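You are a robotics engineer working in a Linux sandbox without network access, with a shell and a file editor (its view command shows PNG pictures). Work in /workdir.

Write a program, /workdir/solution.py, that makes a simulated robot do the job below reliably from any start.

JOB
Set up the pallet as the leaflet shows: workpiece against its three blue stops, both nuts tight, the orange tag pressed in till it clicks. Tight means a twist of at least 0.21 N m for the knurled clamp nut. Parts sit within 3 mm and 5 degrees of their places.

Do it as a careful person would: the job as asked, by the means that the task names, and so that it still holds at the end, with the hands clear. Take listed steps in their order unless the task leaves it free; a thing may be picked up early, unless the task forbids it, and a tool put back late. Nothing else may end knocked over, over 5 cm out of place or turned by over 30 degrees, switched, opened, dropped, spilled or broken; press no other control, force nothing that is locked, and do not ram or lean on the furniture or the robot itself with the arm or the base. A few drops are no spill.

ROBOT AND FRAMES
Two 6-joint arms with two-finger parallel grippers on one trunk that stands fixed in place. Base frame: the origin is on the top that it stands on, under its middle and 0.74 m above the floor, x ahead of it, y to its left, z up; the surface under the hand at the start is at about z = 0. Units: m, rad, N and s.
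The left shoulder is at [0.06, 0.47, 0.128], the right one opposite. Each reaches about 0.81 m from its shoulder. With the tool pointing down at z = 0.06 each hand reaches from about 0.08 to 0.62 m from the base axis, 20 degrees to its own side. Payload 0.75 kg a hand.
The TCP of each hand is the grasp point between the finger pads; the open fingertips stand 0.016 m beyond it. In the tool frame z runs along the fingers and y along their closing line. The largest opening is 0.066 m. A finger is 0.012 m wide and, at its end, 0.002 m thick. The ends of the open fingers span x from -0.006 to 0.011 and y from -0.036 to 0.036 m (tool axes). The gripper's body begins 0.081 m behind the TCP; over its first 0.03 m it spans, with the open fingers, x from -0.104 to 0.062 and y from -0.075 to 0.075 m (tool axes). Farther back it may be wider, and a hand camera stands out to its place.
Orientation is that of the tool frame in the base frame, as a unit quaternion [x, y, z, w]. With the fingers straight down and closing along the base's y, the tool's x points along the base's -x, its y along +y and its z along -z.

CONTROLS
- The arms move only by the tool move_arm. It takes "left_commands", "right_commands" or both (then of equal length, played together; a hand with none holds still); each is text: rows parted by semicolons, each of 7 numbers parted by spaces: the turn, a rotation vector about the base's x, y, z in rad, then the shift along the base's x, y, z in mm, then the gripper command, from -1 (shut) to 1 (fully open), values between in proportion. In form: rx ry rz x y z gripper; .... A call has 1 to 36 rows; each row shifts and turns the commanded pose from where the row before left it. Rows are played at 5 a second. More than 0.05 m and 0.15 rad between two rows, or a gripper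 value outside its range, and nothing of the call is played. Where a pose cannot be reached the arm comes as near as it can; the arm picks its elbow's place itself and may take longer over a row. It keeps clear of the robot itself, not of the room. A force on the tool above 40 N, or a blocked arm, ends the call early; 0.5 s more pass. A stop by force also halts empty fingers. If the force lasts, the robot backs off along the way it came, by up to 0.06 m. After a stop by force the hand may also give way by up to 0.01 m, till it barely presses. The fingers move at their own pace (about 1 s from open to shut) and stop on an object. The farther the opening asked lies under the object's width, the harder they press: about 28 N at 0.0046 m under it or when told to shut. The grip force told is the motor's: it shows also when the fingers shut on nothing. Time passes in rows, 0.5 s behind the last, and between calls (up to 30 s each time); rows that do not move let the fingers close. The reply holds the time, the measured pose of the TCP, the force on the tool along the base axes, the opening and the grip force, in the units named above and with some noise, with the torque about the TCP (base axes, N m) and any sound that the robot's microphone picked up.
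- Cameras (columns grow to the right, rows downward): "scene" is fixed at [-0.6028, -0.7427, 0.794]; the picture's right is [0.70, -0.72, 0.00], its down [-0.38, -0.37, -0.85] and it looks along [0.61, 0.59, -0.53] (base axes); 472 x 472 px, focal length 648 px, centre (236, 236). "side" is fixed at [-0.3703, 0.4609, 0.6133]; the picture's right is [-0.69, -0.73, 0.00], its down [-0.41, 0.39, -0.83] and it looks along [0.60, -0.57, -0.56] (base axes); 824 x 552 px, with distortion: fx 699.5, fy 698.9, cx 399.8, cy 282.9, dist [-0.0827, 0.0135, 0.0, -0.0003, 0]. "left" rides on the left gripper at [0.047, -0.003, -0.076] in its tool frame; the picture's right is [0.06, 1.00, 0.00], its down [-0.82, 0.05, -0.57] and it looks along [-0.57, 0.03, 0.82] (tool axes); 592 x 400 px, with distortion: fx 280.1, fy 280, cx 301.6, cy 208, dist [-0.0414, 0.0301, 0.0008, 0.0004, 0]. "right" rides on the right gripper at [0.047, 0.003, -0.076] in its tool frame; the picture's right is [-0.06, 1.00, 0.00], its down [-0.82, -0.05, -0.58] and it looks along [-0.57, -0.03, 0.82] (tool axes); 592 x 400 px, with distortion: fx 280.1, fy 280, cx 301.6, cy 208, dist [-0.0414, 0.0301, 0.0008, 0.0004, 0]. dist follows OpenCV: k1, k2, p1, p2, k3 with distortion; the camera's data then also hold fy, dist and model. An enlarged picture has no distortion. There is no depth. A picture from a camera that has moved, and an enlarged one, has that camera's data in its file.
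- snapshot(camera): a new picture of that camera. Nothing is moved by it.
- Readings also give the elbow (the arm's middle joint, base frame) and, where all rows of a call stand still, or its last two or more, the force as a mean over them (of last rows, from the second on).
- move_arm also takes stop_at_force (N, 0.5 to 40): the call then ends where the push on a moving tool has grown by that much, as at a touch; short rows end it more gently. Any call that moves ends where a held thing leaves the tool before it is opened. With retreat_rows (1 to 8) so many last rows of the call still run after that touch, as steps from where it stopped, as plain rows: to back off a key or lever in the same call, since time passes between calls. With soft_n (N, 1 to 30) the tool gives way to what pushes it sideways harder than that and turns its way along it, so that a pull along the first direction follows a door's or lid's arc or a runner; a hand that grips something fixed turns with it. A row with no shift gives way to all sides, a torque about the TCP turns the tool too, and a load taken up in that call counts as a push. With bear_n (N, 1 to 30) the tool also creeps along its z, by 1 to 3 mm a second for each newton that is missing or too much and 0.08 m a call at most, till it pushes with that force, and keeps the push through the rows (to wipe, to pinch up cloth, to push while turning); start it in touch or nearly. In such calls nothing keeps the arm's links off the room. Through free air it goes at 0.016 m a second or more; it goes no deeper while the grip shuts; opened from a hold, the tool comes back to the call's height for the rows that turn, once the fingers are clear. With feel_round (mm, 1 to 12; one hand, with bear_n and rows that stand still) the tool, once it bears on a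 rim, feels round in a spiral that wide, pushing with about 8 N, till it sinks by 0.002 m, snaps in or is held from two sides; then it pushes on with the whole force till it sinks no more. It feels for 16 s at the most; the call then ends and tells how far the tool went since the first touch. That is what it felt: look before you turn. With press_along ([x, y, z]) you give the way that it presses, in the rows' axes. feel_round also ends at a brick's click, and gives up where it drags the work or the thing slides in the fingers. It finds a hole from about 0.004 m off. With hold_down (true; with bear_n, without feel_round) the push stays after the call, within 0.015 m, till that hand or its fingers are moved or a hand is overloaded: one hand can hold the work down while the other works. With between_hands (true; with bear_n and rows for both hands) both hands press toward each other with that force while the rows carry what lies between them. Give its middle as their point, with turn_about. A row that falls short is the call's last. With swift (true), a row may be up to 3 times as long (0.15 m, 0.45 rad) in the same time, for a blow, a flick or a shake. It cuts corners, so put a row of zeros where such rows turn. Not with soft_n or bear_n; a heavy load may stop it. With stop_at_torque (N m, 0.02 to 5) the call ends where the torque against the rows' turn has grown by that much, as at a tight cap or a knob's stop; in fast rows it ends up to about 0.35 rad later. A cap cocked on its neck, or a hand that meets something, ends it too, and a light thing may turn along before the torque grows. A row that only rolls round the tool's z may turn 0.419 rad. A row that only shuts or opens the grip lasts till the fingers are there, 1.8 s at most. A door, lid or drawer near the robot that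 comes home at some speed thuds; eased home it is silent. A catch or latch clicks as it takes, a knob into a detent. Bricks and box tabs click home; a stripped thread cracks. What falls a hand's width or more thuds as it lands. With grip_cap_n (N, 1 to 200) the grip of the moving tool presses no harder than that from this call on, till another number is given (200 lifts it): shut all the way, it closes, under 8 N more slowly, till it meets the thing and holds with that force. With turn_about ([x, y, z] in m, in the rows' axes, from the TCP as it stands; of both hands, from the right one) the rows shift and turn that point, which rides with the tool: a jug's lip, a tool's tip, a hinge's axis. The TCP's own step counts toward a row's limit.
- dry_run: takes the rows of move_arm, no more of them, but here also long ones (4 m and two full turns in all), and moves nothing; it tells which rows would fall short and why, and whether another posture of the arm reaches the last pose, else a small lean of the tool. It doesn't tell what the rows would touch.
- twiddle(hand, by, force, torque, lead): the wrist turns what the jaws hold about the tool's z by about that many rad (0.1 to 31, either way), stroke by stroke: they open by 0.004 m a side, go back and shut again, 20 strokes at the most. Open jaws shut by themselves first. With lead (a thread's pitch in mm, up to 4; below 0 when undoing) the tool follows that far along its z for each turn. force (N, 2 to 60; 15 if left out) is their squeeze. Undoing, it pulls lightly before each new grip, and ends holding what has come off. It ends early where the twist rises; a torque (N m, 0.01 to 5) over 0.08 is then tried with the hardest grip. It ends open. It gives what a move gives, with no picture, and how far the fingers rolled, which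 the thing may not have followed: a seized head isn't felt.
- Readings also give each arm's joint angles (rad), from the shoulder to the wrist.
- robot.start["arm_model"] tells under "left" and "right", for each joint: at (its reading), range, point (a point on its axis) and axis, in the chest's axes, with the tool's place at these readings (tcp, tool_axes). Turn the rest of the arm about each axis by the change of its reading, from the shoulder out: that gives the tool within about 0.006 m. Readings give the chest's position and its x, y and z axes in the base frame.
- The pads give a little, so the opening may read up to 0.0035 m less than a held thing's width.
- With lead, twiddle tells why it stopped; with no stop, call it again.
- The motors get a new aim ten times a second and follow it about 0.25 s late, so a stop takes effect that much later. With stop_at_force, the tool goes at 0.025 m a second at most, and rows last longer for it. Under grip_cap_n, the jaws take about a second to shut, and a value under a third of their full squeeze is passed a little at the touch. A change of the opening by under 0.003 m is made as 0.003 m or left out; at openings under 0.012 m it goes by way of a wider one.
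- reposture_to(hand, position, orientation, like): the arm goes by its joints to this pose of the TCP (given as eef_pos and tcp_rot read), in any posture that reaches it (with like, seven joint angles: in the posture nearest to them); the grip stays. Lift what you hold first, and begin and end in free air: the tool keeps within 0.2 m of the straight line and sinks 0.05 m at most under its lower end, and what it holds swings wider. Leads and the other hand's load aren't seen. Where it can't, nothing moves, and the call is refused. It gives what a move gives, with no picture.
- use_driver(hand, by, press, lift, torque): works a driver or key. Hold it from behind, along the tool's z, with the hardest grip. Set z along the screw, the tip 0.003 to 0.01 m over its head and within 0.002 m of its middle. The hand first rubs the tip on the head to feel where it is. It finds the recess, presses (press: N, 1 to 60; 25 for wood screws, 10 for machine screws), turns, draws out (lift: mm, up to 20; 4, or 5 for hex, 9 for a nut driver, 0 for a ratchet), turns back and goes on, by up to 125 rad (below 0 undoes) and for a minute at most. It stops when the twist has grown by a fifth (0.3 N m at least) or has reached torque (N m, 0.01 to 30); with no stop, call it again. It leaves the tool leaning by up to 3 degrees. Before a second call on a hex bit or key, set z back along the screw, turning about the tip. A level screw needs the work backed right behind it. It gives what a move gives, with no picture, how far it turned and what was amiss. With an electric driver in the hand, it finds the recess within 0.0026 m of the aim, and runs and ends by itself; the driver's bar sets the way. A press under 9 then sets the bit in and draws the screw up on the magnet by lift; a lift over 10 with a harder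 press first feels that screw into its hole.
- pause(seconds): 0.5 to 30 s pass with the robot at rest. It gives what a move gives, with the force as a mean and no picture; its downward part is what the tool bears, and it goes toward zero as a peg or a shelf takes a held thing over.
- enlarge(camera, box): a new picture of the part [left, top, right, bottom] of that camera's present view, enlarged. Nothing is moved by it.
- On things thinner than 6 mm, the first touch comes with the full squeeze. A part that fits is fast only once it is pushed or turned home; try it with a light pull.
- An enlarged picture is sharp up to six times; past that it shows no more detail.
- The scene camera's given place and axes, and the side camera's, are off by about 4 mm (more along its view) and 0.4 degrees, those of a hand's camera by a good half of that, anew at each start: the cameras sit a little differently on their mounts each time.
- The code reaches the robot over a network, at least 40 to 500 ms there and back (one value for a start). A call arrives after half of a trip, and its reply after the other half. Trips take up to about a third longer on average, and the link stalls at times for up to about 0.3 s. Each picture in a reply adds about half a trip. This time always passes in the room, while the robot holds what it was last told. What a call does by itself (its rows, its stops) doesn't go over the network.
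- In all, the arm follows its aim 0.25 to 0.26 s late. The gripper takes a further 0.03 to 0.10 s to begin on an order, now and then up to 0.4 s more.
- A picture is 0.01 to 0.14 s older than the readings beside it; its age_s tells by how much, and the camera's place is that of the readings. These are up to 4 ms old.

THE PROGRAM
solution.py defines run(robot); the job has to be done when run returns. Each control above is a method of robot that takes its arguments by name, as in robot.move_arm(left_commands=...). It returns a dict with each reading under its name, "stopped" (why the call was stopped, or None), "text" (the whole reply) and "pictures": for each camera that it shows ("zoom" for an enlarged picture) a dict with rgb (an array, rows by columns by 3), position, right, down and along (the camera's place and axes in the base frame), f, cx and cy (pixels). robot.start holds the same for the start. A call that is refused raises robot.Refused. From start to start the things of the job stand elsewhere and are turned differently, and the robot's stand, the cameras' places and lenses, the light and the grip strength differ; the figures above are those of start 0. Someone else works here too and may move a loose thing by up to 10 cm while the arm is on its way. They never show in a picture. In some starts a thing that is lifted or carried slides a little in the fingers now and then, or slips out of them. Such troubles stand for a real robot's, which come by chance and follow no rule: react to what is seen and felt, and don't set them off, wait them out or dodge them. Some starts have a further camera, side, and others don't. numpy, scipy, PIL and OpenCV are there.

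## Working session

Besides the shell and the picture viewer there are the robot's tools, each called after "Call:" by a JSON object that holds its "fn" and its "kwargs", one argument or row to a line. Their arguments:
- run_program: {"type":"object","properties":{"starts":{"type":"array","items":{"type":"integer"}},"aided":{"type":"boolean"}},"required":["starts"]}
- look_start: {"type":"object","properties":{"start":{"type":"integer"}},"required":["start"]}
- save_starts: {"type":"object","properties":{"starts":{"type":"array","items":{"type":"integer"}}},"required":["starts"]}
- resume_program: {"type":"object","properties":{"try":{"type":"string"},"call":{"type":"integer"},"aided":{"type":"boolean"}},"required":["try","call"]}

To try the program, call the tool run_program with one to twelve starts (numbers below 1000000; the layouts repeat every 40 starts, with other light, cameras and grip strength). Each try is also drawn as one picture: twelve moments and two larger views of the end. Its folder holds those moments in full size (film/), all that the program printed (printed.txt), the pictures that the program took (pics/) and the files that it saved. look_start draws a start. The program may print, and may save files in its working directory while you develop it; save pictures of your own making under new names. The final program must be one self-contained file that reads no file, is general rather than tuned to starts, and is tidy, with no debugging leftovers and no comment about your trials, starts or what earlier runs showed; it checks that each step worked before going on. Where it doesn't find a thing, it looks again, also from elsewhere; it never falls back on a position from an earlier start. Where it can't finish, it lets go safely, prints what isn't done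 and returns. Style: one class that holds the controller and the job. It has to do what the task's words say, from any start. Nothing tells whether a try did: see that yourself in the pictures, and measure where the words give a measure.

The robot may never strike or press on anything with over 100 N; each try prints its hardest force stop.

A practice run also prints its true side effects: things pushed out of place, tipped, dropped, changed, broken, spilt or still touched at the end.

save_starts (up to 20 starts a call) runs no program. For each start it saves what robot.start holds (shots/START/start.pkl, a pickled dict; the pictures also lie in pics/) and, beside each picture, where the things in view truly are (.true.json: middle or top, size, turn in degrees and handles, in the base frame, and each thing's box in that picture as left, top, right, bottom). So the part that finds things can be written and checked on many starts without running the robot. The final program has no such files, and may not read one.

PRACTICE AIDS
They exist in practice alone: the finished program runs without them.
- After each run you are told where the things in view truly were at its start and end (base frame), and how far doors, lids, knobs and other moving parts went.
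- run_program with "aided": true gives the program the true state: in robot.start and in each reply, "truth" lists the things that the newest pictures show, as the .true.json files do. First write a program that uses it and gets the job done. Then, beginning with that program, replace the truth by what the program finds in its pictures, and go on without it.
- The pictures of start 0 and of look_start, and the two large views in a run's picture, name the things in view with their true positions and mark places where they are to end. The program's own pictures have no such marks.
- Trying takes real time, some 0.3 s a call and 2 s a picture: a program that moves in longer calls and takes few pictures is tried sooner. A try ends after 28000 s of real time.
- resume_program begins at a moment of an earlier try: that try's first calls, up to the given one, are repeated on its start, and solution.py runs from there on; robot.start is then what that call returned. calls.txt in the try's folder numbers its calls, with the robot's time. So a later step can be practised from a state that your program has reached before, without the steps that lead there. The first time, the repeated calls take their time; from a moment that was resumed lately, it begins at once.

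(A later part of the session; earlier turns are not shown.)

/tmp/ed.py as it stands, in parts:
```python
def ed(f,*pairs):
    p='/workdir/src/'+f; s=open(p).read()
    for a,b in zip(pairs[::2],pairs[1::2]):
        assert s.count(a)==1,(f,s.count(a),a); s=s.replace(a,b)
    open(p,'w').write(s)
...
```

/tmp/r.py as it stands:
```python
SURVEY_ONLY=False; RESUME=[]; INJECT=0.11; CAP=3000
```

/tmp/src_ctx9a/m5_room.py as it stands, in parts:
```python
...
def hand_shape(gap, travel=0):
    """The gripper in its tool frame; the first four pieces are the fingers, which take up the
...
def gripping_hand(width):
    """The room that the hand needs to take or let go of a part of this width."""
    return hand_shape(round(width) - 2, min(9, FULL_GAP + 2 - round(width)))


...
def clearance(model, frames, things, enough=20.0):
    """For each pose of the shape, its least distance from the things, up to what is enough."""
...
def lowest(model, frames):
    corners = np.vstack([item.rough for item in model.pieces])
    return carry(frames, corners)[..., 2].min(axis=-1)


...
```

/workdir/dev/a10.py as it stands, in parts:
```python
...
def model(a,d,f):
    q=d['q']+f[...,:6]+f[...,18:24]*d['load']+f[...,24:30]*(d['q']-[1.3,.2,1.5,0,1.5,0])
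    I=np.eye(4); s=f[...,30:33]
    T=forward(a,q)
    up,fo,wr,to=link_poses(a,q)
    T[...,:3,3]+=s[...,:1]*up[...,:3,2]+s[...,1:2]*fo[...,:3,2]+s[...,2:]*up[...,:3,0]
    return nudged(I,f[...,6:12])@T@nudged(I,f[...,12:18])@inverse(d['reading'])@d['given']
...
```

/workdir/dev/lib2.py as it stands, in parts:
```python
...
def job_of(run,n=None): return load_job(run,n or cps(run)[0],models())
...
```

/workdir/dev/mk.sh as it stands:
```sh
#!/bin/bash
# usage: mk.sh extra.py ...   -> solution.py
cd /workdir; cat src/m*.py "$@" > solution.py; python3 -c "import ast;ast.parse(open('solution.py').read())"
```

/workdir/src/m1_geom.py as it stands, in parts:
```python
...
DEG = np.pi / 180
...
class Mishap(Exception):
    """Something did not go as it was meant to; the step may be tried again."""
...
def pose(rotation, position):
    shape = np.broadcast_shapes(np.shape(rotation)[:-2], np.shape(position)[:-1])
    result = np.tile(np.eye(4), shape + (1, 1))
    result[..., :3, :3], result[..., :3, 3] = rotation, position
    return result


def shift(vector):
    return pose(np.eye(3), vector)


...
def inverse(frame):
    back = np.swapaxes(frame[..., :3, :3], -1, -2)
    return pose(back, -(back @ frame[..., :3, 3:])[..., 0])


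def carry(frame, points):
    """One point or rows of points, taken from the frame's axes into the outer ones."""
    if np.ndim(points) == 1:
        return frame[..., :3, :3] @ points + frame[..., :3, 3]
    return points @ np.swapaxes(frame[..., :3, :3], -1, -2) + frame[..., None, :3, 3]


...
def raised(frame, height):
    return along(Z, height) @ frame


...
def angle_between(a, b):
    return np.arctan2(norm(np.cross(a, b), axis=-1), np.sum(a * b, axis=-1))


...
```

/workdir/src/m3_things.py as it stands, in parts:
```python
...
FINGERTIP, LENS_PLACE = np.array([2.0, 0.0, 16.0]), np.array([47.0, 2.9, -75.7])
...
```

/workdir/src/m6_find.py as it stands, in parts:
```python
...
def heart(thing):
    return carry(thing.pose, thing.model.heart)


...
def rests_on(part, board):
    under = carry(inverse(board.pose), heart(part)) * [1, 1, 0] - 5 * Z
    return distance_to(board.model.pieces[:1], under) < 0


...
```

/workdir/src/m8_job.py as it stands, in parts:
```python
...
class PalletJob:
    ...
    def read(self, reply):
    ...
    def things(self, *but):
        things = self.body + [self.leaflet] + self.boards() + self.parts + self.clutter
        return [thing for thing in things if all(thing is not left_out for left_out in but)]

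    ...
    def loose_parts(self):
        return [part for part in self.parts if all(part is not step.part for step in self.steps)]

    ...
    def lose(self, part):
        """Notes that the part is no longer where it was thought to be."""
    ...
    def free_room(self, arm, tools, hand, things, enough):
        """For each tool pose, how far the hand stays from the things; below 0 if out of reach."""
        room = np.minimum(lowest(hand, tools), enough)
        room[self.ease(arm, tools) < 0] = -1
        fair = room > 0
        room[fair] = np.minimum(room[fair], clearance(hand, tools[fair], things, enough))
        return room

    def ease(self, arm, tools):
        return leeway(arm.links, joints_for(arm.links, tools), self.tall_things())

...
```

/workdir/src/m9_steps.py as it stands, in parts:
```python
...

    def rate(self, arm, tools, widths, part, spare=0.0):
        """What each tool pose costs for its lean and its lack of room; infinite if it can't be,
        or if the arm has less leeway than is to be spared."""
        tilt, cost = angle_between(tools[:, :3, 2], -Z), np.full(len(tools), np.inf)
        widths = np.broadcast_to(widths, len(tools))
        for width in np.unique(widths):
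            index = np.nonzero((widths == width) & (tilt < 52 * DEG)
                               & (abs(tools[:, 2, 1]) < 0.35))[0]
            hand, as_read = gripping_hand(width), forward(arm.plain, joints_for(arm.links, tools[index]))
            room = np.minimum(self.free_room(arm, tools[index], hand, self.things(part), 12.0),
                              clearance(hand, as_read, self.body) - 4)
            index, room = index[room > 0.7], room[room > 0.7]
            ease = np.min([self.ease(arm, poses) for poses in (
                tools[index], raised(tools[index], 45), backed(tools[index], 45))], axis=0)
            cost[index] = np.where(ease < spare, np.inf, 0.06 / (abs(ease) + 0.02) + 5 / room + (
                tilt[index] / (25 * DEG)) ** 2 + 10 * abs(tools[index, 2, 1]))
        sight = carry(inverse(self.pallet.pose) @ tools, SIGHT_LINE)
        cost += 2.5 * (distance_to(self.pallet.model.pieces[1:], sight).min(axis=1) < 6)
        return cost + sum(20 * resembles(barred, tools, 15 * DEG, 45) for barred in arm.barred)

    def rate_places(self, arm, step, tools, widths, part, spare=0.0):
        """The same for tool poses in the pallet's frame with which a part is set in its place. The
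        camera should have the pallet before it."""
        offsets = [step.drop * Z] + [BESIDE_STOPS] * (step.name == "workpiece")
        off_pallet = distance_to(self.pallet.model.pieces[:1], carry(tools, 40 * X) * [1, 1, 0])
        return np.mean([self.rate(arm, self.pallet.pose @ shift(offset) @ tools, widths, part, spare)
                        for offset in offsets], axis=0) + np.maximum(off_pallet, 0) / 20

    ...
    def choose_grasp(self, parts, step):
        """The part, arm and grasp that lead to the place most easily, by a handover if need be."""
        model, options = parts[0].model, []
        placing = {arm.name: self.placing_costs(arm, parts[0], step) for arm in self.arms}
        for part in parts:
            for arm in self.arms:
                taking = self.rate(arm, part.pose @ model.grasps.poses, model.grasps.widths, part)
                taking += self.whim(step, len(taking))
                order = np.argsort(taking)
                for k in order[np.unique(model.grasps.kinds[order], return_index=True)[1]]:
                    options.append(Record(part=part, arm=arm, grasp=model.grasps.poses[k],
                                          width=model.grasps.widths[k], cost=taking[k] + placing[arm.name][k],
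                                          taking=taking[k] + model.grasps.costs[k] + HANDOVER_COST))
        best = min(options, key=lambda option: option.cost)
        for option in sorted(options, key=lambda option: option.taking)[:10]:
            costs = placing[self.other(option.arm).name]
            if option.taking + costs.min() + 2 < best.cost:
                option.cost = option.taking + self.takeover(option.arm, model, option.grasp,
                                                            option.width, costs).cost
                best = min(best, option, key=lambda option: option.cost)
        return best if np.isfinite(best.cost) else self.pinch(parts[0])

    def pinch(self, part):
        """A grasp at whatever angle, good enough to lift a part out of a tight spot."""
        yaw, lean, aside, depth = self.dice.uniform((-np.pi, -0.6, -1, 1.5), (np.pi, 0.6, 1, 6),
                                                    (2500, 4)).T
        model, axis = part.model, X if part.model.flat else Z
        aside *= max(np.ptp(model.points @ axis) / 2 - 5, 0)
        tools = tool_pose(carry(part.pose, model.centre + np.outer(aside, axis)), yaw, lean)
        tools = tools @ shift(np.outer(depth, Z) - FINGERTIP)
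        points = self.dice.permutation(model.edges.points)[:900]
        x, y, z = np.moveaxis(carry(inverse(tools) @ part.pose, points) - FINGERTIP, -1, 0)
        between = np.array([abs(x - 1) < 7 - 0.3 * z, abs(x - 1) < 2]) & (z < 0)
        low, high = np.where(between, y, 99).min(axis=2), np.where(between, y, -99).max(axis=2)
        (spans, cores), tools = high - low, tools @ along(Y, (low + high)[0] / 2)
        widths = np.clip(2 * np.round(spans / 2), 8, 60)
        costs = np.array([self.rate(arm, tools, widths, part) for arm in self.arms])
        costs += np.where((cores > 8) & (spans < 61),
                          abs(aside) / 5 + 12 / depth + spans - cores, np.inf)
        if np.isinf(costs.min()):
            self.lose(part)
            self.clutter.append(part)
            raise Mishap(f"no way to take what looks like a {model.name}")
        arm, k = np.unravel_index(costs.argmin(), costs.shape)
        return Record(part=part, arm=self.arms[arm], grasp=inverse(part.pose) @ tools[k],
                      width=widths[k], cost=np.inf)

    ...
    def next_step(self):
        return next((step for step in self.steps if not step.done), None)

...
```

```bash
cd /workdir && cat src/m5_room.py src/m6_find.py; cat dev/spy.py dev/t_resume.py
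```

```text
# ---------------------------------------------------------------- keeping clear

FULL_GAP = 66
SIDE_WALL, BACK_WALL = 530.0, 540.0
LINK_RADII = np.array([35, 30, 68] + [40] * 7)
JOINT_LIMITS = np.array([[0.0, -1.0, 0.68, -2.4, 0.35, -2.98], [2.9, 1.15, 2.75, 2.4, 2.1, 2.98]])


@lru_cache(maxsize=None)
def hand_shape(gap, travel=0):
    """The gripper in its tool frame; the first four pieces are the fingers, which take up the
    room that they need to open by the travel."""
    fingers = []
    for side in (-1, 1):
        blade = [(x, side * (gap / 2 + y), FINGERTIP[2] - s) for s in (0, 60)
                 for x in (-1.6 - 0.43 * s, 8.7 + 0.17 * s)
                 for y in (0.093 * s, 1.7 + 0.44 * s + travel / 2)]
        fingers += [piece(OTHER, blade), box(
            OTHER, (-32, 27), side * (gap / 2 + np.array([5, 28 + travel / 2])), (-75, -42))]
    return shape("hand", fingers + [
        box(OTHER, (-35, 35), (-76, 76), (-102, -75)), box(OTHER, (35, 62), (-16, 16), (-100, -70)),
        box(OTHER, (-108, -35), (-22, 22), (-140, -86)),
        box(OTHER, (-38, 38), (-38, 38), (-200, -102))], spacing=0)


def gripping_hand(width):
    """The room that the hand needs to take or let go of a part of this width."""
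    return hand_shape(round(width) - 2, min(9, FULL_GAP + 2 - round(width)))


def robot_body():
    """The trunk with its leaning mast, and the feet of both arms."""
    mast = np.vstack([at_height(circle(26, centre, 8), z)
                      for centre, z in (((0, 0), 80), ((-170, 0), 600))])
    feet = [[turned(OTHER, [(115, 0), (115, 15), (90, 80), (80, 210)], (60, y)),
             box(OTHER, (-160, 0), (y - 65, y + 65), (0, 70))] for y in (-470, 470)]
    return [Record(pose=np.eye(4), model=shape("robot", pieces, spacing=0)) for pieces in (
        [turned(OTHER, [(52, 0), (52, 45), (40, 95)]), piece(OTHER, mast)], *feet)]


def leaflet_shape(width=440):
    """The easel, from the middle of its foot, and strips of the bare bench round it."""
    easel = piece(METAL, [(x, y, z) for x, z in ((0, 0), (145, 285), (190, 0))
                          for y in (-width / 2, width / 2)])
    strips = [rounded(24, 60, 1, (-14, y)) for y in range(-210, 211, 30)] + [
        rounded(60, 24, 1, (x, side * (width / 2 + 14))) for side in (-1, 1) for x in (0, 15, 30)]
    return shape("leaflet", [easel], [mark(TABLE, strip, 0) for strip in strips], 10.0, colour=METAL)


def distance_to(pieces, points):
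    """A lower bound on how far the points are from the pieces; below zero inside."""
    return np.min([(points @ item.planes[:, :3].T + item.planes[:, 3]).max(axis=-1)
                   for item in pieces], axis=0)


def clearance(model, frames, things, enough=20.0):
    """For each pose of the shape, its least distance from the things, up to what is enough."""
    frames = np.reshape(frames, (-1, 4, 4))
    least, backs = np.full(len(frames), enough), inverse(frames)
    for thing in things:
        index = np.nonzero((least > 0) & (distance_to(model.pieces, carry(backs, carry(
            thing.pose, thing.model.centre))) < thing.model.radius + least))[0]
        if not len(index):
            continue
        inward = backs[index] @ thing.pose
        outward = inverse(inward)
        for solid, other, there, back in ((model, thing.model, outward, inward),
                                          (thing.model, model, inward, outward)):
            for item in solid.pieces:
                centres = carry(there, item.centre)
                near = distance_to(other.pieces, centres) < item.radius + least[index]
                near &= least[index] > 0
                if near.any():
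                    middle = centres[near].mean(axis=0)
                    reach = item.radius + enough + norm(centres[near] - middle, axis=1).max()
                    close = other.points[norm(other.points - middle, axis=1) < reach]
                    if len(close):
                        gaps = distance_to([item], carry(back[near], close)).min(axis=1)
                        least[index[near]] = np.minimum(least[index[near]], gaps)
    return least


def room_between(tools, width, grasp, grasp_width):
    """How near two hands come when one goes to each of the tool poses to take a part over from
    the other, which then lets go and backs off."""
    room = np.full(len(tools), 10.0)
    for opened, back, grasp_opened, grasp_back in ((7, 0, 0, 0), (0, 0, 7, 0), (7, 12, 0, 0),
                                                   (0, 0, 7, 12), (7, 30, 0, 0), (0, 0, 7, 30)):
        giver = Record(model=hand_shape(round(grasp_width + grasp_opened)),
                       pose=backed(grasp, grasp_back))
        room[room > 0] = np.minimum(room[room > 0], clearance(
            hand_shape(round(width + opened)), backed(tools[room > 0], back), [giver], 10.0))
    return room


def lowest(model, frames):
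    corners = np.vstack([item.rough for item in model.pieces])
    return carry(frames, corners)[..., 2].min(axis=-1)


def link_points(links, joints):
    """Points along the middle of the upper arm and the forearm."""
    upper, fore, _, _ = link_poses(links, joints)
    return np.concatenate([carry(upper, np.array([(0, 0, 150), (20, 0, 300), (60, 0, 300)])),
                           carry(fore, np.outer(np.arange(60, 301, 40), Z))], axis=-2)


def leeway(links, joints, tall):
    """How far the arm is from its limits, the walls and the tall things, roughly in radians."""
    points = link_points(links, joints)
    gaps = [SIDE_WALL - LINK_RADII - points[..., 1], BACK_WALL - LINK_RADII - points[..., 0],
            points[..., 2] - 110]
    gaps += [distance_to(thing.model.pieces, carry(inverse(thing.pose), points)) - 50
             for thing in tall]
    return np.minimum(np.minimum(joints - JOINT_LIMITS[0], JOINT_LIMITS[1] - joints).min(axis=-1),
                      np.min(gaps, axis=(0, -1)) / 150)


# ---------------------------------------------------------------- finding things

BENCH = np.array([[-120, -450], [450, 450]])
DEBUG = []


def heart(thing):
    return carry(thing.pose, thing.model.heart)


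def unspun(part):
    """What keeps a fit from spinning a round part about its axis."""
    return stiffness([9, 9, 9 if part.model.flat else 1e-3, 99, 99, 99], part.pose)


def colour_cloud(colour, views, labels, heights, things=()):
    """Points in free space that some view shows in this colour."""
    dice, points = np.random.default_rng(0), []
    for view, picture in zip(views, labels):
        pixels = np.argwhere(picture == colour)[:, ::-1]
        pixels = pixels[dice.permutation(len(pixels))[:2500]]
        rays = np.c_[(pixels - view.centre) / view.focal, np.ones(len(pixels))] @ view.pose[:3, :3].T
        depth = (dice.uniform(*heights, len(rays)) - view.pose[2, 3]) / np.minimum(rays[:, 2], -1e-3)
        points.append((view.pose[:3, 3] + rays * depth[:, None])[depth < 450])
    points = np.vstack(points)
    points = points[np.all((points[:, :2] > BENCH[0]) & (points[:, :2] < BENCH[1]), axis=1)]
    for thing in things:
        points = points[distance_to(thing.model.pieces, carry(inverse(thing.pose), points)) > 3]
    return points


def votes_for(colour, points, views, labels):
    """How many views speak for this colour at each point; none if there is no clear majority."""
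    found = np.array([labels_at(view, picture, points) for view, picture in zip(views, labels)])
    votes = EVIDENCE[colour, found].sum(axis=0)
    return votes * (votes > 0.2 * np.sum(found != HIDDEN, axis=0))


def views_on(point, views, things, count=7):
    """The numbers of the views that show the point largest."""
    sizes = [view.focal / norm(point - view.pose[:3, 3])
             * (labels_at(view, view.labels, point) != HIDDEN) for view in views]
    return [k for k in np.argsort(sizes)[::-1]
            if sizes[k] > 0.55 and not hidden(views[k].pose[:3, 3], point[None], things)[0]][:count]


def find_board(model, views, guesses, reach):
    """A tray or the easel, level and near one of the guesses."""
    board = Record(model=model, pose=seek(model, guesses, np.array([0, 0, 0.2, reach, reach, 0]),
                                          views, [view.labels for view in views], 10, 100))
    fit(views, [board], [(board, board.pose, stiffness([1e-4, 1e-4, 0.02, 3, 3, 0.01]))])
    return board


def find_leaflet(views):
    guesses = shift(grid([320, 360], np.arange(-150, 151, 50), [0]))
    leaflet = find_board(leaflet_shape(), views, guesses, 20)
    return leaflet if agreement(leaflet, views, [view.labels for view in views]) > 0 else None


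def find_tray(model, side, views):
    labels = [view.labels for view in views]
    points = colour_cloud(CREAM, views, labels, [model.height] * 2)
    points = points[(points[:, 1] * side > 60) & (points[:, 0] < 350)]
    points = points[votes_for(CREAM, points, views, labels) >= 2]
    if len(points) < 100:
        return None
    middle = np.percentile(points, [10, 90], axis=0).mean(axis=0)
    return find_board(model, views, shift(middle) @ about(Z, np.arange(0, 180, 20) * DEG), 15)


def unexplained(view, things):
    """The view's labels, with what the things account for shown as hidden or as bare background.
    Parts that lie on the flat ones still show."""
    labels = view.labels.copy()
    for thing in things:
        model, pieces = thing.model, thing.model.pieces
        if model.name in ("pallet", "leaflet", "workpiece", "strap"):
            own = view.labels == model.colour
            labels[covered(view, thing.pose, pieces, 0.006) & own] = HIDDEN if model.flat else BARE
            pieces = pieces[1:] * (not model.flat) + [face for face in model.marks if face.colour != TABLE]
        if not model.name.endswith("tray"):
            labels[covered(view, thing.pose, pieces, 0.006)] = HIDDEN
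    return labels


def examine(model, guesses, spread, views, labels, others):
    """The part that fits the views best near the guesses: upright, upside down, lying or aslant."""
    spread = np.array(spread)
    first, found = seek(model, guesses, spread, views, labels), []
    upright = swung(first @ shift(model.heart), Z) @ shift(-model.heart)
    cases = [(upright, 0, 0.1), (upright @ model.reverse, 0, 0.1 * model.flat), (first, 1, 0.0)]
    if abs(first[2, 2]) < np.cos(10 * DEG):
        cases += [(first @ model.reverse, 1, 0.0)]
    if abs(first[2, 2]) < np.cos(45 * DEG) and not model.flat:
        lying = swung(first @ shift(model.heart), first[:3, 2] * [1, 1, 0]) @ shift(-model.heart)
        cases += [(lying, 0, 0.05), (lying @ model.reverse, 0, 0.05)]
    for guess, aslant, bonus in cases:
        free = np.array([aslant, aslant, 1, 1, 1, 1])
        part = Record(model=model, pose=seek(model, guess, spread * free / 3, views, labels, 4, 100))
        fit(views, [part], [(part, part.pose, stiffness(free * np.repeat([0.1, 2], 3) + 1e-3))],
            others, (5, 3, 2))
        part.score = match(model, part.pose[None], views, labels)[0][0]
        part.agreement = agreement(part, views, labels)
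        part.merit = (part.support + part.agreement + bonus) * has_room(part, others)
        found.append(part)
    return max(found, key=lambda part: part.merit)


def has_room(part, things):
    """Whether the part could be where it seems to be. Shanks and studs may share room with it."""
    for thing in things:
        if thing.model.name in ("pallet", "pin tray"):
            gap = distance_to(thing.model.pieces[:1], carry(inverse(thing.pose), heart(part))) - 4
        else:
            gap = clearance(part.model, part.pose, [thing])[0]
        if gap < -5:
            return False
    return lowest(part.model, part.pose) > -5


def find_parts(models, views, known, top):
    """Loose parts of the given shapes, each of which is listed as often as it is missing. They
    are sought up to the height of top."""
    labels, parts = [unexplained(view, known) for view in views], []
    for colour in (BROWN, BLUE, RED, GREEN, ORANGE, BLACK, METAL):
        missing = [model for model in models if model.colour == colour]
        points = colour_cloud(colour, views, labels, (2, top), known) if missing else []
        spare = 8
        while missing and len(points) and spare > 0:
            votes = votes_for(colour, points, views, labels)
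            near = norm(points - points[votes.argmax()], axis=1) < 14
            if votes.max() < 1.5:
                break
            place, points = points[near & (votes > 0.7 * votes.max())].mean(axis=0), points[~near]
            index, found = views_on(place, views, known), []
            for model in {model.name: model for model in missing if len(index) > 1}.values():
                part = examine(model, shift(place) @ model.rests, [0.2] * 3 + [model.radius / 5] * 3,
                               [views[k] for k in index], [labels[k] for k in index], known + parts)
                DEBUG.append(part)
                part.ok = False
                if part.agreement > 0 and part.support > 0.4 and part.merit > 0.8:
                    found.append(part)
            spare -= 0.2 if len(index) < 2 else not found
            if found:
                parts.append(max(found, key=lambda part: part.score * part.support))
                parts[-1].ok = True
                del missing[[model.name for model in missing].index(parts[-1].model.name)]
                for view, picture in zip(views, labels):
                    picture[covered(view, parts[-1].pose, parts[-1].model.pieces, 0.006)] = HIDDEN
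    return parts


def traced(part, views, things):
    """Moves a part that its colour doesn't set off onto the edges near it, and tells whether
    they show it to be there."""
    fit(views, [part], [(part, part.pose, stiffness([0.05] * 3 + [4] * 3))], things, (8, 5, 3, 2, 2))
    return part.support > 0.5 and part.shown > 40 and has_room(part, things)


def find_fallen(model, pallet, views, things):
    """A metal part that lies on the pallet, or None. The washer is sought lying flat."""
    if model.name == "workpiece":
        spins, heights, spread = (-0.5, 0, 0.5), (14, 26), (0.2, 0.2, 0.2, 8, 8, 6)
    else:
        spins, heights, spread = (0,), (0, 38), (0, 0, 0, 7, 7, 0)
    spots = shift(grid(np.arange(-100, 101, 20), np.arange(-70, 71, 20), heights))
    guesses = pallet.pose @ spots[:, None] @ about(Z, np.array(spins))
    part = Record(model=model, pose=seek_rim(model, guesses, np.array(spread), views), sure=False)
    found = traced(part, views, things)
    LOG('fallen', model.name, found, heart(part), part.pose[:3, 2], round(part.support, 2), round(part.shown))
    return part if found and part.support > 0.68 and part.shown > 100 else None


def rests_on(part, board):
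    under = carry(inverse(board.pose), heart(part)) * [1, 1, 0] - 5 * Z
    return distance_to(board.model.pieces[:1], under) < 0


def rested(part, boards):
    """The part's pose, set to the height at which it rests: on the bench, on a board, with its
    shank in a hole of it or on one of its pegs."""
    if part.model.name == "washer" and part.pose[2, 2] < 0:
        part.pose = part.pose @ part.model.reverse
    levels, low = [0.0], lowest(part.model, part.pose)
    for board in boards:
        if rests_on(part, board):
            levels += [board.model.height + offset for offset in (0, -12, 8)]
    miss = min((level - low for level in levels), key=abs)
    return raised(part.pose, miss * (abs(miss) < 3.5))


import pickle, time, os, sys, traceback
np.set_printoptions(precision=2,suppress=True,linewidth=250)
class Spy:
    """Development only: logs every call and reply."""
    def __init__(s, robot, base=0):
        s.robot, s.log, s.start, s.Refused, s.base, s.clock = robot, [], robot.start, robot.Refused, base, 0; SPY[:]=[s]
    def __getattr__(s, name):
        def call(**kw):
            if s.clock>CAP: raise OverflowError('dev time cap')
            r = getattr(s.robot, name)(**kw); s.clock=r.get('clock',s.clock)
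            s.log.append((name, kw, {a:b for a,b in r.items() if a!='pictures'}))
            if name not in('snapshot','enlarge') and extra(r): LOG('!!',extra(r))
            return r
        return call
CAP=2700; SPY=[]; LOOKS=[]; TRACE=[]
def LOG(*a):
    if a[0]=='refit' and sys._getframe(2).f_code.co_name=='weigh_hold' and sys._getframe(3).f_code.co_name!='insert': return
    TRACE.append('%d t%.0f '%(SPY[0].base+len(SPY[0].log),SPY[0].clock)+' '.join(str(x).replace('\n','') for x in a))
    open('trace.txt','a').write(TRACE[-1]+'\n')
def slim(v):
    d={k:(x.name if k=='arm' else x) for k,x in vars(v).items() if k not in('rgb','labels')}
    return Record(**d)
class Pk(pickle.Pickler):
    def persistent_id(s,o): return o.name if isinstance(o,Record) and hasattr(o,'pieces') and o.name!='leaflet' and o.name!='robot' else None
class Un(pickle.Unpickler):
    def persistent_load(s,n): return s.M[n]
def MARK(job,tag=''):
    n=job.robot.base+len(job.robot.log); LOG('CP',tag)
    with open('cp%d.pkl'%n,'wb') as f: Pk(f).dump({k:v for k,v in vars(job).items() if k not in('robot','views','reply','body')})
def load_job(run,n,M=None):
    job=PalletJob.__new__(PalletJob); u=Un(open('/workdir/runs/%s/cp%d.pkl'%(run,n),'rb')); u.M=M or {**part_shapes(),'pallet':pallet_shape(),**{m.name:m for m in tray_shapes()}}
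    job.clutter=[]; job.unsearched=[]; vars(job).update(u.load()); job.body=robot_body()
    for a,b in zip(job.steps,STEPS): vars(a).update(vars(b))
    for a in job.arms: a.barred=getattr(a,"barred",[])
    return job
def restore(robot,run,n):
    job=load_job(run,n); job.robot=Spy(robot,n); return job
_look=PalletJob.look
def look(self,arm,points=None):
    v=_look(self,arm,points); LOOKS.append((self.robot.base+len(self.robot.log),slim(v),[(t.model.name,t.pose.copy()) for t in self.surroundings(arm)],arm.tool.copy(),arm.gap)); return v
PalletJob.look=look
_survey=PalletJob.survey
def survey(self): _survey(self); LOG('leaflet',self.leaflet.pose[:2,3],np.arctan2(self.leaflet.pose[1,0],self.leaflet.pose[0,0])/DEG,[len(a.sightings) for a in self.arms],len(self.parts)); MARK(self,'survey')
PalletJob.survey=survey
def dump(job): pickle.dump(dict(looks=LOOKS,calls=job.robot.log,base=job.robot.base),open('log.pkl','wb'))
def extra(r):
    return ' | '.join(l for l in r['text'].split('\n') if l and not l.startswith(('stops so far','left_','right_','chest','clock','left joints','right joints')))
def guarded(job,f):
    try: f()
    except Exception: LOG(traceback.format_exc()[-900:].replace('\n','|')); print(traceback.format_exc()[-700:])
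    finally: dump(job)
INJECT=0.0
_travel=PalletJob.travel
def travel(self,arm,goal):
    """dev: now and then lets the held part fall on the way"""
    st=vars(self).setdefault('inject',Record(n=0,dice=np.random.default_rng(int(abs(self.pallet.pose[0,3])*1000) if self.pallet else 0),names=[]))
    if INJECT and arm.held and not self.other(arm).held and st.n<MAXDROPS and sys._getframe(1).f_code.co_name=='bring':
        name=arm.held.model.name
        if st.dice.random()<INJECT*WEIGHT.get(name,1)/(1+3*st.names.count(name)):
            path=self.route(arm,goal)
            if path is not None:
                T=forward(arm.links,path); d=np.r_[0,np.cumsum(norm(np.diff(T[:,:3,3],axis=0),axis=1))]
                k=max(2,np.searchsorted(d,d[-1]*st.dice.uniform(.45,1))+1); self.play(arm,path[:k]); st.n+=1; st.names.append(name)
                LOG('DROP',name,heart(arm.held),(inverse(self.pallet.pose)@arm.held.pose)[:3,3])
                self.set_grip(arm,min(arm.gap+10,66)); self.set_grip(arm,0)
                raise Mishap('injected: the held thing left the tool')
    return _travel(self,arm,goal)
PalletJob.travel=travel
MAXDROPS=5; WEIGHT={'workpiece':4,'washer':3,'nut':2,'strap':2,'tag':2}
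def run(robot):
    if robot.start['clock']<1:
        job=PalletJob(Spy(robot)); guarded(job,job.survey if SURVEY_ONLY else job.work); return
    run,n=min(RESUME,key=lambda r:abs(r[2]-robot.start['clock']))[:2]
    job=restore(robot,run,n); job.clicked=False; job.unsearched=getattr(job,'unsearched',[]); job.read(robot.start)
    for a in job.arms:
        if a.tints and abs(a.tints[0][0]-.76)<.12: a.tints=[t/TABLE_TINT*100 for t in a.tints]
    guarded(job,job.work)
```

```bash
cd /workdir && cp -r src /tmp/src_ctx10a && cat dev/ed.py && cat dev/lib2.py && cat /tmp/w.py && cat dev/plan.py && cat dev/sum.py && cat dev/tr.sh; grep -n "no way to take" runs/037_start*/trace.txt | head
```

```text
def ed(f,*pairs):
    p='/workdir/src/'+f; s=open(p).read()
    for a,b in zip(pairs[::2],pairs[1::2]):
        assert s.count(a)==1,(f,s.count(a),a); s=s.replace(a,b)
    open(p,'w').write(s)
def cut(f,start,end,new):
    p='/workdir/src/'+f; s=open(p).read(); assert s.count(start)==1,(start,s.count(start)); a=s.index(start); b=s.index(end,a+1) if end else len(s)
    open(p,'w').write(s[:a]+new+s[b:])
exec(open('/workdir/dev/lib.py').read()); exec(open('/workdir/dev/spy.py').read())
PalletJob.look=_look
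def LOG(*a): print(*[str(x).replace('\n','') for x in a])
def load_log(run,calls=None):
    L=pickle.load(open('/workdir/runs/%s/log.pkl'%run,'rb')); tints={'left':[],'right':[]}; keep=[]
    if L['base']:
        try: tints={a.name:list(a.tints) for a in job_of(run).arms}
        except Exception: pass
    F=sorted((f for f in glob.glob('/workdir/runs/%s/pics/*.png'%run) if not f.split('/')[-1].startswith('000') and 'scene' not in f),key=lambda f:int(f.split('/')[-1].split('_')[0]))
    assert len(F)>=len(L['looks']),(len(F),len(L['looks']))
    for l,f in zip(L['looks'],F[-len(L['looks']):]):
        v=l[1]
        if calls is not None and l[0] not in calls and (len(tints[v.arm])>11 or "zoom" in f): continue
        p=load_pic(f[:-4])
        w=view_of(p,tints[v.arm],'zoom' in f); v.rgb,v.labels=w.rgb,w.labels
        v.labels[covered(v,l[3],hand_shape(round(l[4])).pieces[:4],0.012)]=HIDDEN; keep.append(l)
    L['looks']=keep
    return L
def cps(run): return sorted(int(f.split('cp')[-1][:-4]) for f in glob.glob('/workdir/runs/%s/cp*.pkl'%run))
def job_of(run,n=None): return load_job(run,n or cps(run)[0],models())
def survey_views(run,n=None):
    """the survey's views with calibrated poses"""
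    J=job_of(run); n=n or cps(run)[0]; V=[]
    for l in load_log(run,range(n+1))['looks']:
        if l[0]<=n:
            v=l[1]; a=[a for a in J.arms if a.name==v.arm][0]; v.arm=a; v.pose=J.outlook(a,forward(a.links,v.joints)).pose; V.append(v)
    return J,V
def wire(im,view,things,k=1,col=(255,0,255)):
    for t in things:
        for it in t.model.pieces:
            a,b=hull_edges(it.rough)[:2]; pts,_=along_lines(a,b,2.0); px,d=project(view,carry(t.pose,pts))
            for p in ((px[d>5]+.5)*k-.5).round().astype(int):
                if 0<=p[0]<im.shape[1] and 0<=p[1]<im.shape[0]: im[p[1],p[0]]=col
    return im
def scene_view(run):
    return view_of(load_pic(sorted(glob.glob('/workdir/runs/%s/pics/*scene.png'%run))[-1][:-4]),[])
def looks_at(run,calls):
    L=load_log(run,set(calls))['looks']; return [l for l in L if l[0] in calls]
def raw_looks(run): return pickle.load(open('/workdir/runs/%s/log.pkl'%run,'rb'))['looks']
def things_of(l,names=None):
    M=models(); return [Record(model=M[n],pose=p) for n,p in l[2] if n in M and (names is None or n in names)]
def pic(l,w=444,names=(),things=None):
    v=l[1]; im=np.clip(v.rgb,0,255).astype(np.uint8).copy(); k=w/im.shape[1]; im=cv2.resize(im,None,fx=k,fy=k)
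    wire(im,v,things if things is not None else things_of(l,names),k); cv2.putText(im,str(l[0]),(5,20),0,.6,(255,255,0),2); return im
def calls(run,a,b):
    L=pickle.load(open('/workdir/runs/%s/log.pkl'%run,'rb'))
    for k,(n,kw,r) in enumerate(L['calls'],L['base']+1):
        if a<=k<=b and 'clock' in r and n not in('snapshot','enlarge'):
            h='left' if 'left_commands' in kw or kw.get('hand')=='left' else 'right'
            rows=np.array([x.split() for x in kw.get(h+'_commands','0 0 0 0 0 0 0').split(';')],float)
            print(k,n,h[0],len(rows),'d',rows[:,3:6].sum(0).round(1),'pos',(np.array(r[h+'_eef_pos'])*1000).round(1),'F',r[h+'_ft_force'],'gap %.1f'%(r[h+'_finger_gap']*1000),r['stopped'] or '')
exec(open('/workdir/dev/lib2.py').read())
import time
def case(s,n,name,k=13):
    run='037_start%d'%s; cp=max(c for c in cps(run) if c<=n); J=job_of(run,cp); J.robot=Record(base=0,log=[])
    w=[a.held for a in J.arms if a.held][0]; assert w.model.name==name
    J.lose(w); L=looks_at(run,range(n+1,n+k)); L=[l for l in L if l[1].focal<300]
    return J,w,L,[l[1] for l in L]
PAL=np.uint8([[0,0,0]]*2+[[255,255,255]]+[[0,0,0]]*8+[[0,0,160],[0,0,0],[90,90,90]])
def crop(im,v,p,r=130,k=1):
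    px,d=project(v,p); x,y=np.clip(px.round().astype(int),0,[591,399])
    return cv2.resize(cv2.copyMakeBorder(np.clip(im,0,255).astype(np.uint8),r,r,r,r,0)[y:y+2*r,x:x+2*r],None,fx=k,fy=k)
exec(open('/workdir/dev/lib2.py').read())
def check(run):
    J=job_of(run); J.unsearched=[]; s=int(run.split('start')[1]); T=truth(s); out=[]
    names=[p.model.name for p in J.parts]
    miss={n:c-names.count(n) for n,c in COUNT.items() if c!=names.count(n)}
    errs=[]
    for p in J.parts:
        tt=[t for t in T if NAME.get(t['name'],t['name'])==p.model.name]
        if tt:
            c=carry(p.pose,p.model.centre); t=min(tt,key=lambda t:norm(np.array(t['centre'])*1000-c))
            e=norm(np.array(t['centre'])*1000-c); tl=angle_between(p.pose[:3,2],Z)/DEG
            if e>5 or abs(tl-t['tilt'])>8: errs.append('%s e%.0f tilt %.0f/%.0f at %s'%(p.model.name,e,tl,t['tilt'],c.round()))
    print(run,'missing',miss,errs)
    for st in J.steps:
        P=[p for p in J.loose_parts() if p.model.name==st.name]
        if not P: continue
        try:
            c=J.choose_grasp(P,st); p=c.part
            tl=angle_between(p.pose[:3,2],Z)/DEG
            out.append('%s:%s%.0f%s'%(st.name.split()[-1],c.arm.name[0],c.cost,'' if tl<10 else '[T%.0f %d,%d]'%(tl,*heart(p)[:2])))
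        except Mishap:
            p=P[0]; out.append('%s:NONE[T%.0f %d,%d,%d]'%(st.name,angle_between(p.pose[:3,2],Z)/DEG,*heart(p)))
        st.part=p; p.pose=J.pallet.pose@st.place
    print('   ',' '.join(out),flush=True)
if __name__=='__main__':
    for r in sys.argv[1:]: check(r)
import sys,glob,re
for d in sorted(glob.glob('/workdir/runs/%s_start*'%sys.argv[1]),key=lambda d:int(d.split('start')[1])):
    o=[]; pk=0
    try: L=open(d+'/trace.txt').read().split('\n')
    except Exception: continue
    for l in L:
        w=l.split()
        if len(w)<3: continue
        if w[2]=='handover': o.append('H')
        elif w[2]=='putdown': o.append('D')
        elif w[2]=='DROP': o.append('DROP:'+w[3])
        elif w[2]=='traced': o.append('T')
        elif w[2]=='peck': pk+=1
        elif w[2]=='lost': o.append('lost:'+w[3])
        elif w[2]=='further': o.append('{%s}'%' '.join(w[3:])[:40])
        elif w[2]=='CP' and len(w)>3 and w[3]=='mishap':
            t=' '.join(w[4:]); t='slip' if 'left the tool' in t else t[:60].replace('the ','')
            o.append('<%s %s>'%(w[0],t))
        elif w[2]=='CP' and len(w)>3 and w[3]=='done': o.append(w[-1][:4]+(str(pk) if pk else '')); pk=0
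    print(d.split('start')[1]+':',' '.join(o),L[-2].split()[1] if len(L)>1 else '')
#!/bin/bash
# tr.sh run_start from to [exclude-regex]
awk -v a=$2 -v b=$3 '$1>=a && $1<=b' /workdir/runs/$1/trace.txt | grep -Ev "${4:- pallet }" | sed -E 's/ +/ /g; s/\[ /[/g; s/ \]/]/g; s/([0-9]\.[0-9]{3})[0-9]+/\1/g' | cut -c1-150
runs/037_start29/trace.txt:388:744 t1355 CP mishap no way to take what looks like a washer
runs/037_start29/trace.txt:391:758 t1388 CP mishap no way to take what looks like a washer
runs/037_start31/trace.txt:333:624 t1038 CP mishap no way to take what looks like a washer
runs/037_start33/trace.txt:344:803 t1575 CP mishap no way to take what looks like a washer
runs/037_start38/trace.txt:326:636 t1043 CP mishap no way to take what looks like a washer
runs/037_start38/trace.txt:329:651 t1077 CP mishap no way to take what looks like a washer
runs/037_start38/trace.txt:332:665 t1110 CP mishap no way to take what looks like a washer
runs/037_start38/trace.txt:335:679 t1144 CP mishap no way to take what looks like a washer
runs/037_start38/trace.txt:338:693 t1177 CP mishap no way to take what looks like a washer
runs/037_start38/trace.txt:341:707 t1210 CP mishap no way to take what looks like a washer
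```

```bash
cd /workdir && grep -h "mishap" runs/037_start39/trace.txt | cut -c1-120 | head -20; cat > /tmp/a.py <<'E'
exec(open('/workdir/dev/lib2.py').read())
J=job_of('037_start29',744); 
w=J.clutter[-1]; print(heart(w),w.pose[:3,2])
for t in J.things(w):
    c=clearance(w.model,w.pose,[t])[0]
    if c<19: print(t.model.name,c, t.pose[:3,3])
J.clutter=[]; J.parts.append(w)
G=w.model.grasps
for arm in J.arms:
    T=w.pose@G.poses
    ok=(angle_between(T[:,:3,2],-Z)<52*DEG)
    h=gripping_hand(26)
    print(arm.name,ok.sum(),(J.ease(arm,T[ok])>0).sum(),np.sort(lowest(h,T[ok]))[-3:],np.sort(clearance(h,T[ok],J.things(w)))[-8:])
E
python3 /tmp/a.py
```

```text
98 t175 CP mishap injected: the held thing left the tool
111 t198 CP mishap no way to take what looks like a rest pad
125 t234 CP mishap no way to take what looks like a rest pad
139 t268 CP mishap no way to take what looks like a rest pad
153 t303 CP mishap no way to take what looks like a rest pad
167 t336 CP mishap no way to take what looks like a rest pad
181 t368 CP mishap no way to take what looks like a rest pad
195 t402 CP mishap no way to take what looks like a rest pad
209 t435 CP mishap no way to take what looks like a rest pad
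223 t471 CP mishap no way to take what looks like a rest pad
237 t503 CP mishap no way to take what looks like a rest pad
251 t535 CP mishap no way to take what looks like a rest pad
265 t569 CP mishap no way to take what looks like a rest pad
279 t603 CP mishap no way to take what looks like a rest pad
[ 106.87 -194.25    4.75] [-0. -0.  1.]
clamp tray -5.635398663628166e-05 [ 181.68 -290.99   13.  ]
left 528 48 [1.5 1.5 1.5] [2.52 2.61 2.75 2.89 3.56 3.68 4.25 4.64]
right 528 440 [1.5 1.5 1.5] [2.52 2.61 2.75 2.89 3.56 3.68 4.25 4.64]
```

```bash
cd /workdir && cat >> /tmp/a.py <<'E'
arm=J.arms[1]; T=T[ok]; c=clearance(h,T,J.things(w)); lo=lowest(h,T); e=J.ease(arm,T)
for k in np.argsort(-np.minimum(c,lo))[:12]:
    print(c[k].round(2),lo[k].round(2),e[k].round(2),T[k,:3,1],T[k,:3,2],[(t.model.name,clearance(h,T[k],[t])[0].round(1)) for t in J.things(w) if clearance(h,T[k],[t])[0]<5])
print(J.trays[1].pose[:3,0], carry(inverse(J.trays[1].pose),heart(w)), carry(inverse(J.pallet.pose),heart(w)))
E
python3 /tmp/a.py | tail -13
```

```text
0.73 1.5 -0.08 [ 0.97 -0.25 -0.  ] [ 0.  0. -1.] [('clamp tray', np.float64(0.7))]
0.67 1.5 0.43 [-0.97  0.25  0.  ] [ 0.  0. -1.] [('clamp tray', np.float64(0.7))]
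0.6 1.5 0.02 [1.   0.01 0.  ] [ 0.  0. -1.] [('clamp tray', np.float64(0.6))]
0.54 1.5 0.43 [-1.   -0.01 -0.  ] [ 0.  0. -1.] [('clamp tray', np.float64(0.5))]
2.61 0.36 -0.03 [1.   0.01 0.  ] [ 0.   -0.17 -0.98] [('clamp tray', np.float64(2.6))]
2.89 0.36 -0.09 [ 0.97 -0.25 -0.  ] [-0.04 -0.17 -0.98] [('clamp tray', np.float64(2.9))]
-0.14 0.36 -0.01 [ 0.97 -0.25 -0.  ] [ 0.08  0.33 -0.94] [('clamp tray', np.float64(-0.1))]
-0.31 0.36 0.47 [-0.25 -0.97 -0.  ] [ 0.33 -0.08 -0.94] [('clamp tray', np.float64(-0.3)), ('pallet', np.float64(4.5))]
-0.4 0.36 0.5 [-0.01  1.    0.  ] [-0.34 -0.   -0.94] [('clamp tray', np.float64(-0.4)), ('nut', np.float64(3.6))]
-0.43 0.36 0.11 [ 0.87 -0.49 -0.  ] [-0.08 -0.15 -0.98] [('clamp tray', np.float64(-0.4))]
-0.16 -0.46 0.37 [-0.97  0.25  0.  ] [-0.16 -0.62 -0.77] [('clamp tray', np.float64(3.7)), ('pallet', np.float64(-0.2)), ('strap', np.float64(-0.5)), ('strap', np.float64(1.4)), ('rest pad', np.float64(-6.2)), ('heel post', np.float64(3.9)), ('washer', np.float64(-8.3)), ('rest pad', np.float64(3.3)), ('rest pad', np.float64(-13.8)), ('datum ball', np.float64(-3.4)), ('workpiece', np.float64(-19.7))]
-0.31 -0.46 0.34 [0.49 0.87 0.  ] [-0.56  0.31 -0.77] [('clamp tray', np.float64(-0.3)), ('nut', np.float64(-2.6))]
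[-0.99  0.12 -0.  ] [ 85.95 -86.98  -8.25] [152.92 -33.94 -19.25]
```

```bash
cd /workdir && cat > /tmp/e.py <<'E'
exec(open('dev/ed.py').read())
ed('m9_steps.py',
'''    def rate(self, arm, tools, widths, part, spare=0.0):
''','''    def rate(self, arm, tools, widths, *touched, spare=0.0):
''',
'''self.free_room(arm, tools[index], hand, self.things(part), 12.0),''','''self.free_room(arm, tools[index], hand, self.things(*touched), 12.0),''',
'''shift(offset) @ tools, widths, part, spare)''','''shift(offset) @ tools, widths, part, spare=spare)''',
'''        return best if np.isfinite(best.cost) else self.pinch(parts[0])

    def pinch(self, part):
        """A grasp at whatever angle, good enough to lift a part out of a tight spot."""
''','''        if np.isfinite(best.cost):
            return best
        for nudged_aside in ([], self.loose_parts()):
            for part in parts:
                if makeshift := self.pinch(part, nudged_aside):
                    return makeshift
        self.lose(parts[0])
        self.clutter.append(parts[0])
        raise Mishap(f"no way to take what looks like a {model.name}")

    def pinch(self, part, nudged_aside):
        """A grasp at whatever angle, good enough to lift a part out of a tight spot, or None."""
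''',
'''        tools = tools @ shift(np.outer(depth, Z) - FINGERTIP)
''','''        tools = tools @ shift(np.outer(depth, Z) - FINGERTIP)
        tools = raised(tools, np.maximum(lowest(model, part.pose) + 1.5 - lowest(hand_shape(20), tools), 0))
''',
'''self.rate(arm, tools, widths, part) for arm in self.arms])
        costs += np.where''','''self.rate(arm, tools, widths, part, *nudged_aside) for arm in self.arms])
        costs += np.where''',
'''        if np.isinf(costs.min()):
            self.lose(part)
            self.clutter.append(part)
            raise Mishap(f"no way to take what looks like a {model.name}")
''','''        if np.isinf(costs.min()):
            return None
''')
E
python3 /tmp/e.py && cat > /tmp/a.py <<'E'
exec(open('/workdir/dev/lib2.py').read())
import time
for run,cp in (('037_start29',744),('037_start39',111),('037_start31',624),('037_start33',803),('037_start38',636)):
    J=job_of(run,cp); w=J.clutter[-1]; J.clutter=[]; J.parts.append(w); st=J.next_step()
    P=[p for p in J.loose_parts() if p.model.name==w.model.name]; P=[p for p in P if rests_on(p,J.pallet)] or ([w] if 'washer' in w.model.name else P)
    t=time.time()
    try:
        c=J.choose_grasp(P,st); T=c.part.pose@c.grasp; print(run,len(P),c.arm.name,c.cost,c.width,heart(c.part),c.part.pose[:3,2],T[:3,2],T[:3,3],time.time()-t)
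    except Mishap as e: print(run,e,time.time()-t)
E
python3 /tmp/a.py
```

```text
037_start29 1 right inf 26.0 [ 106.87 -194.25    4.75] [-0. -0.  1.] [-0.   -0.02 -1.  ] [ 107.3  -192.06   17.53] 3.001134157180786
037_start39 2 left inf 28.0 [130.75  80.96  10.  ] [ 0.79 -0.62  0.  ] [-0.   -0.06 -1.  ] [128.44  83.36  20.42] 7.091523170471191
lost washer [-51.56  -6.9   27.85]
037_start31 no way to take what looks like a washer 1.5942661762237549
lost washer [ 99.55 245.52  13.37]
037_start33 no way to take what looks like a washer 3.4380910396575928
lost washer [ 84.41 154.02  12.76]
037_start38 no way to take what looks like a washer 3.746666431427002
```

```bash
cd /workdir && echo "SURVEY_ONLY=False; RESUME=[]" > /tmp/r.py; dev/mk.sh dev/spy.py /tmp/r.py dev/t_resume.py && grep -n "^INJECT\|^CAP" solution.py
```

```text
2099:CAP=2700; SPY=[]; LOOKS=[]; TRACE=[]
2136:INJECT=0.0
```

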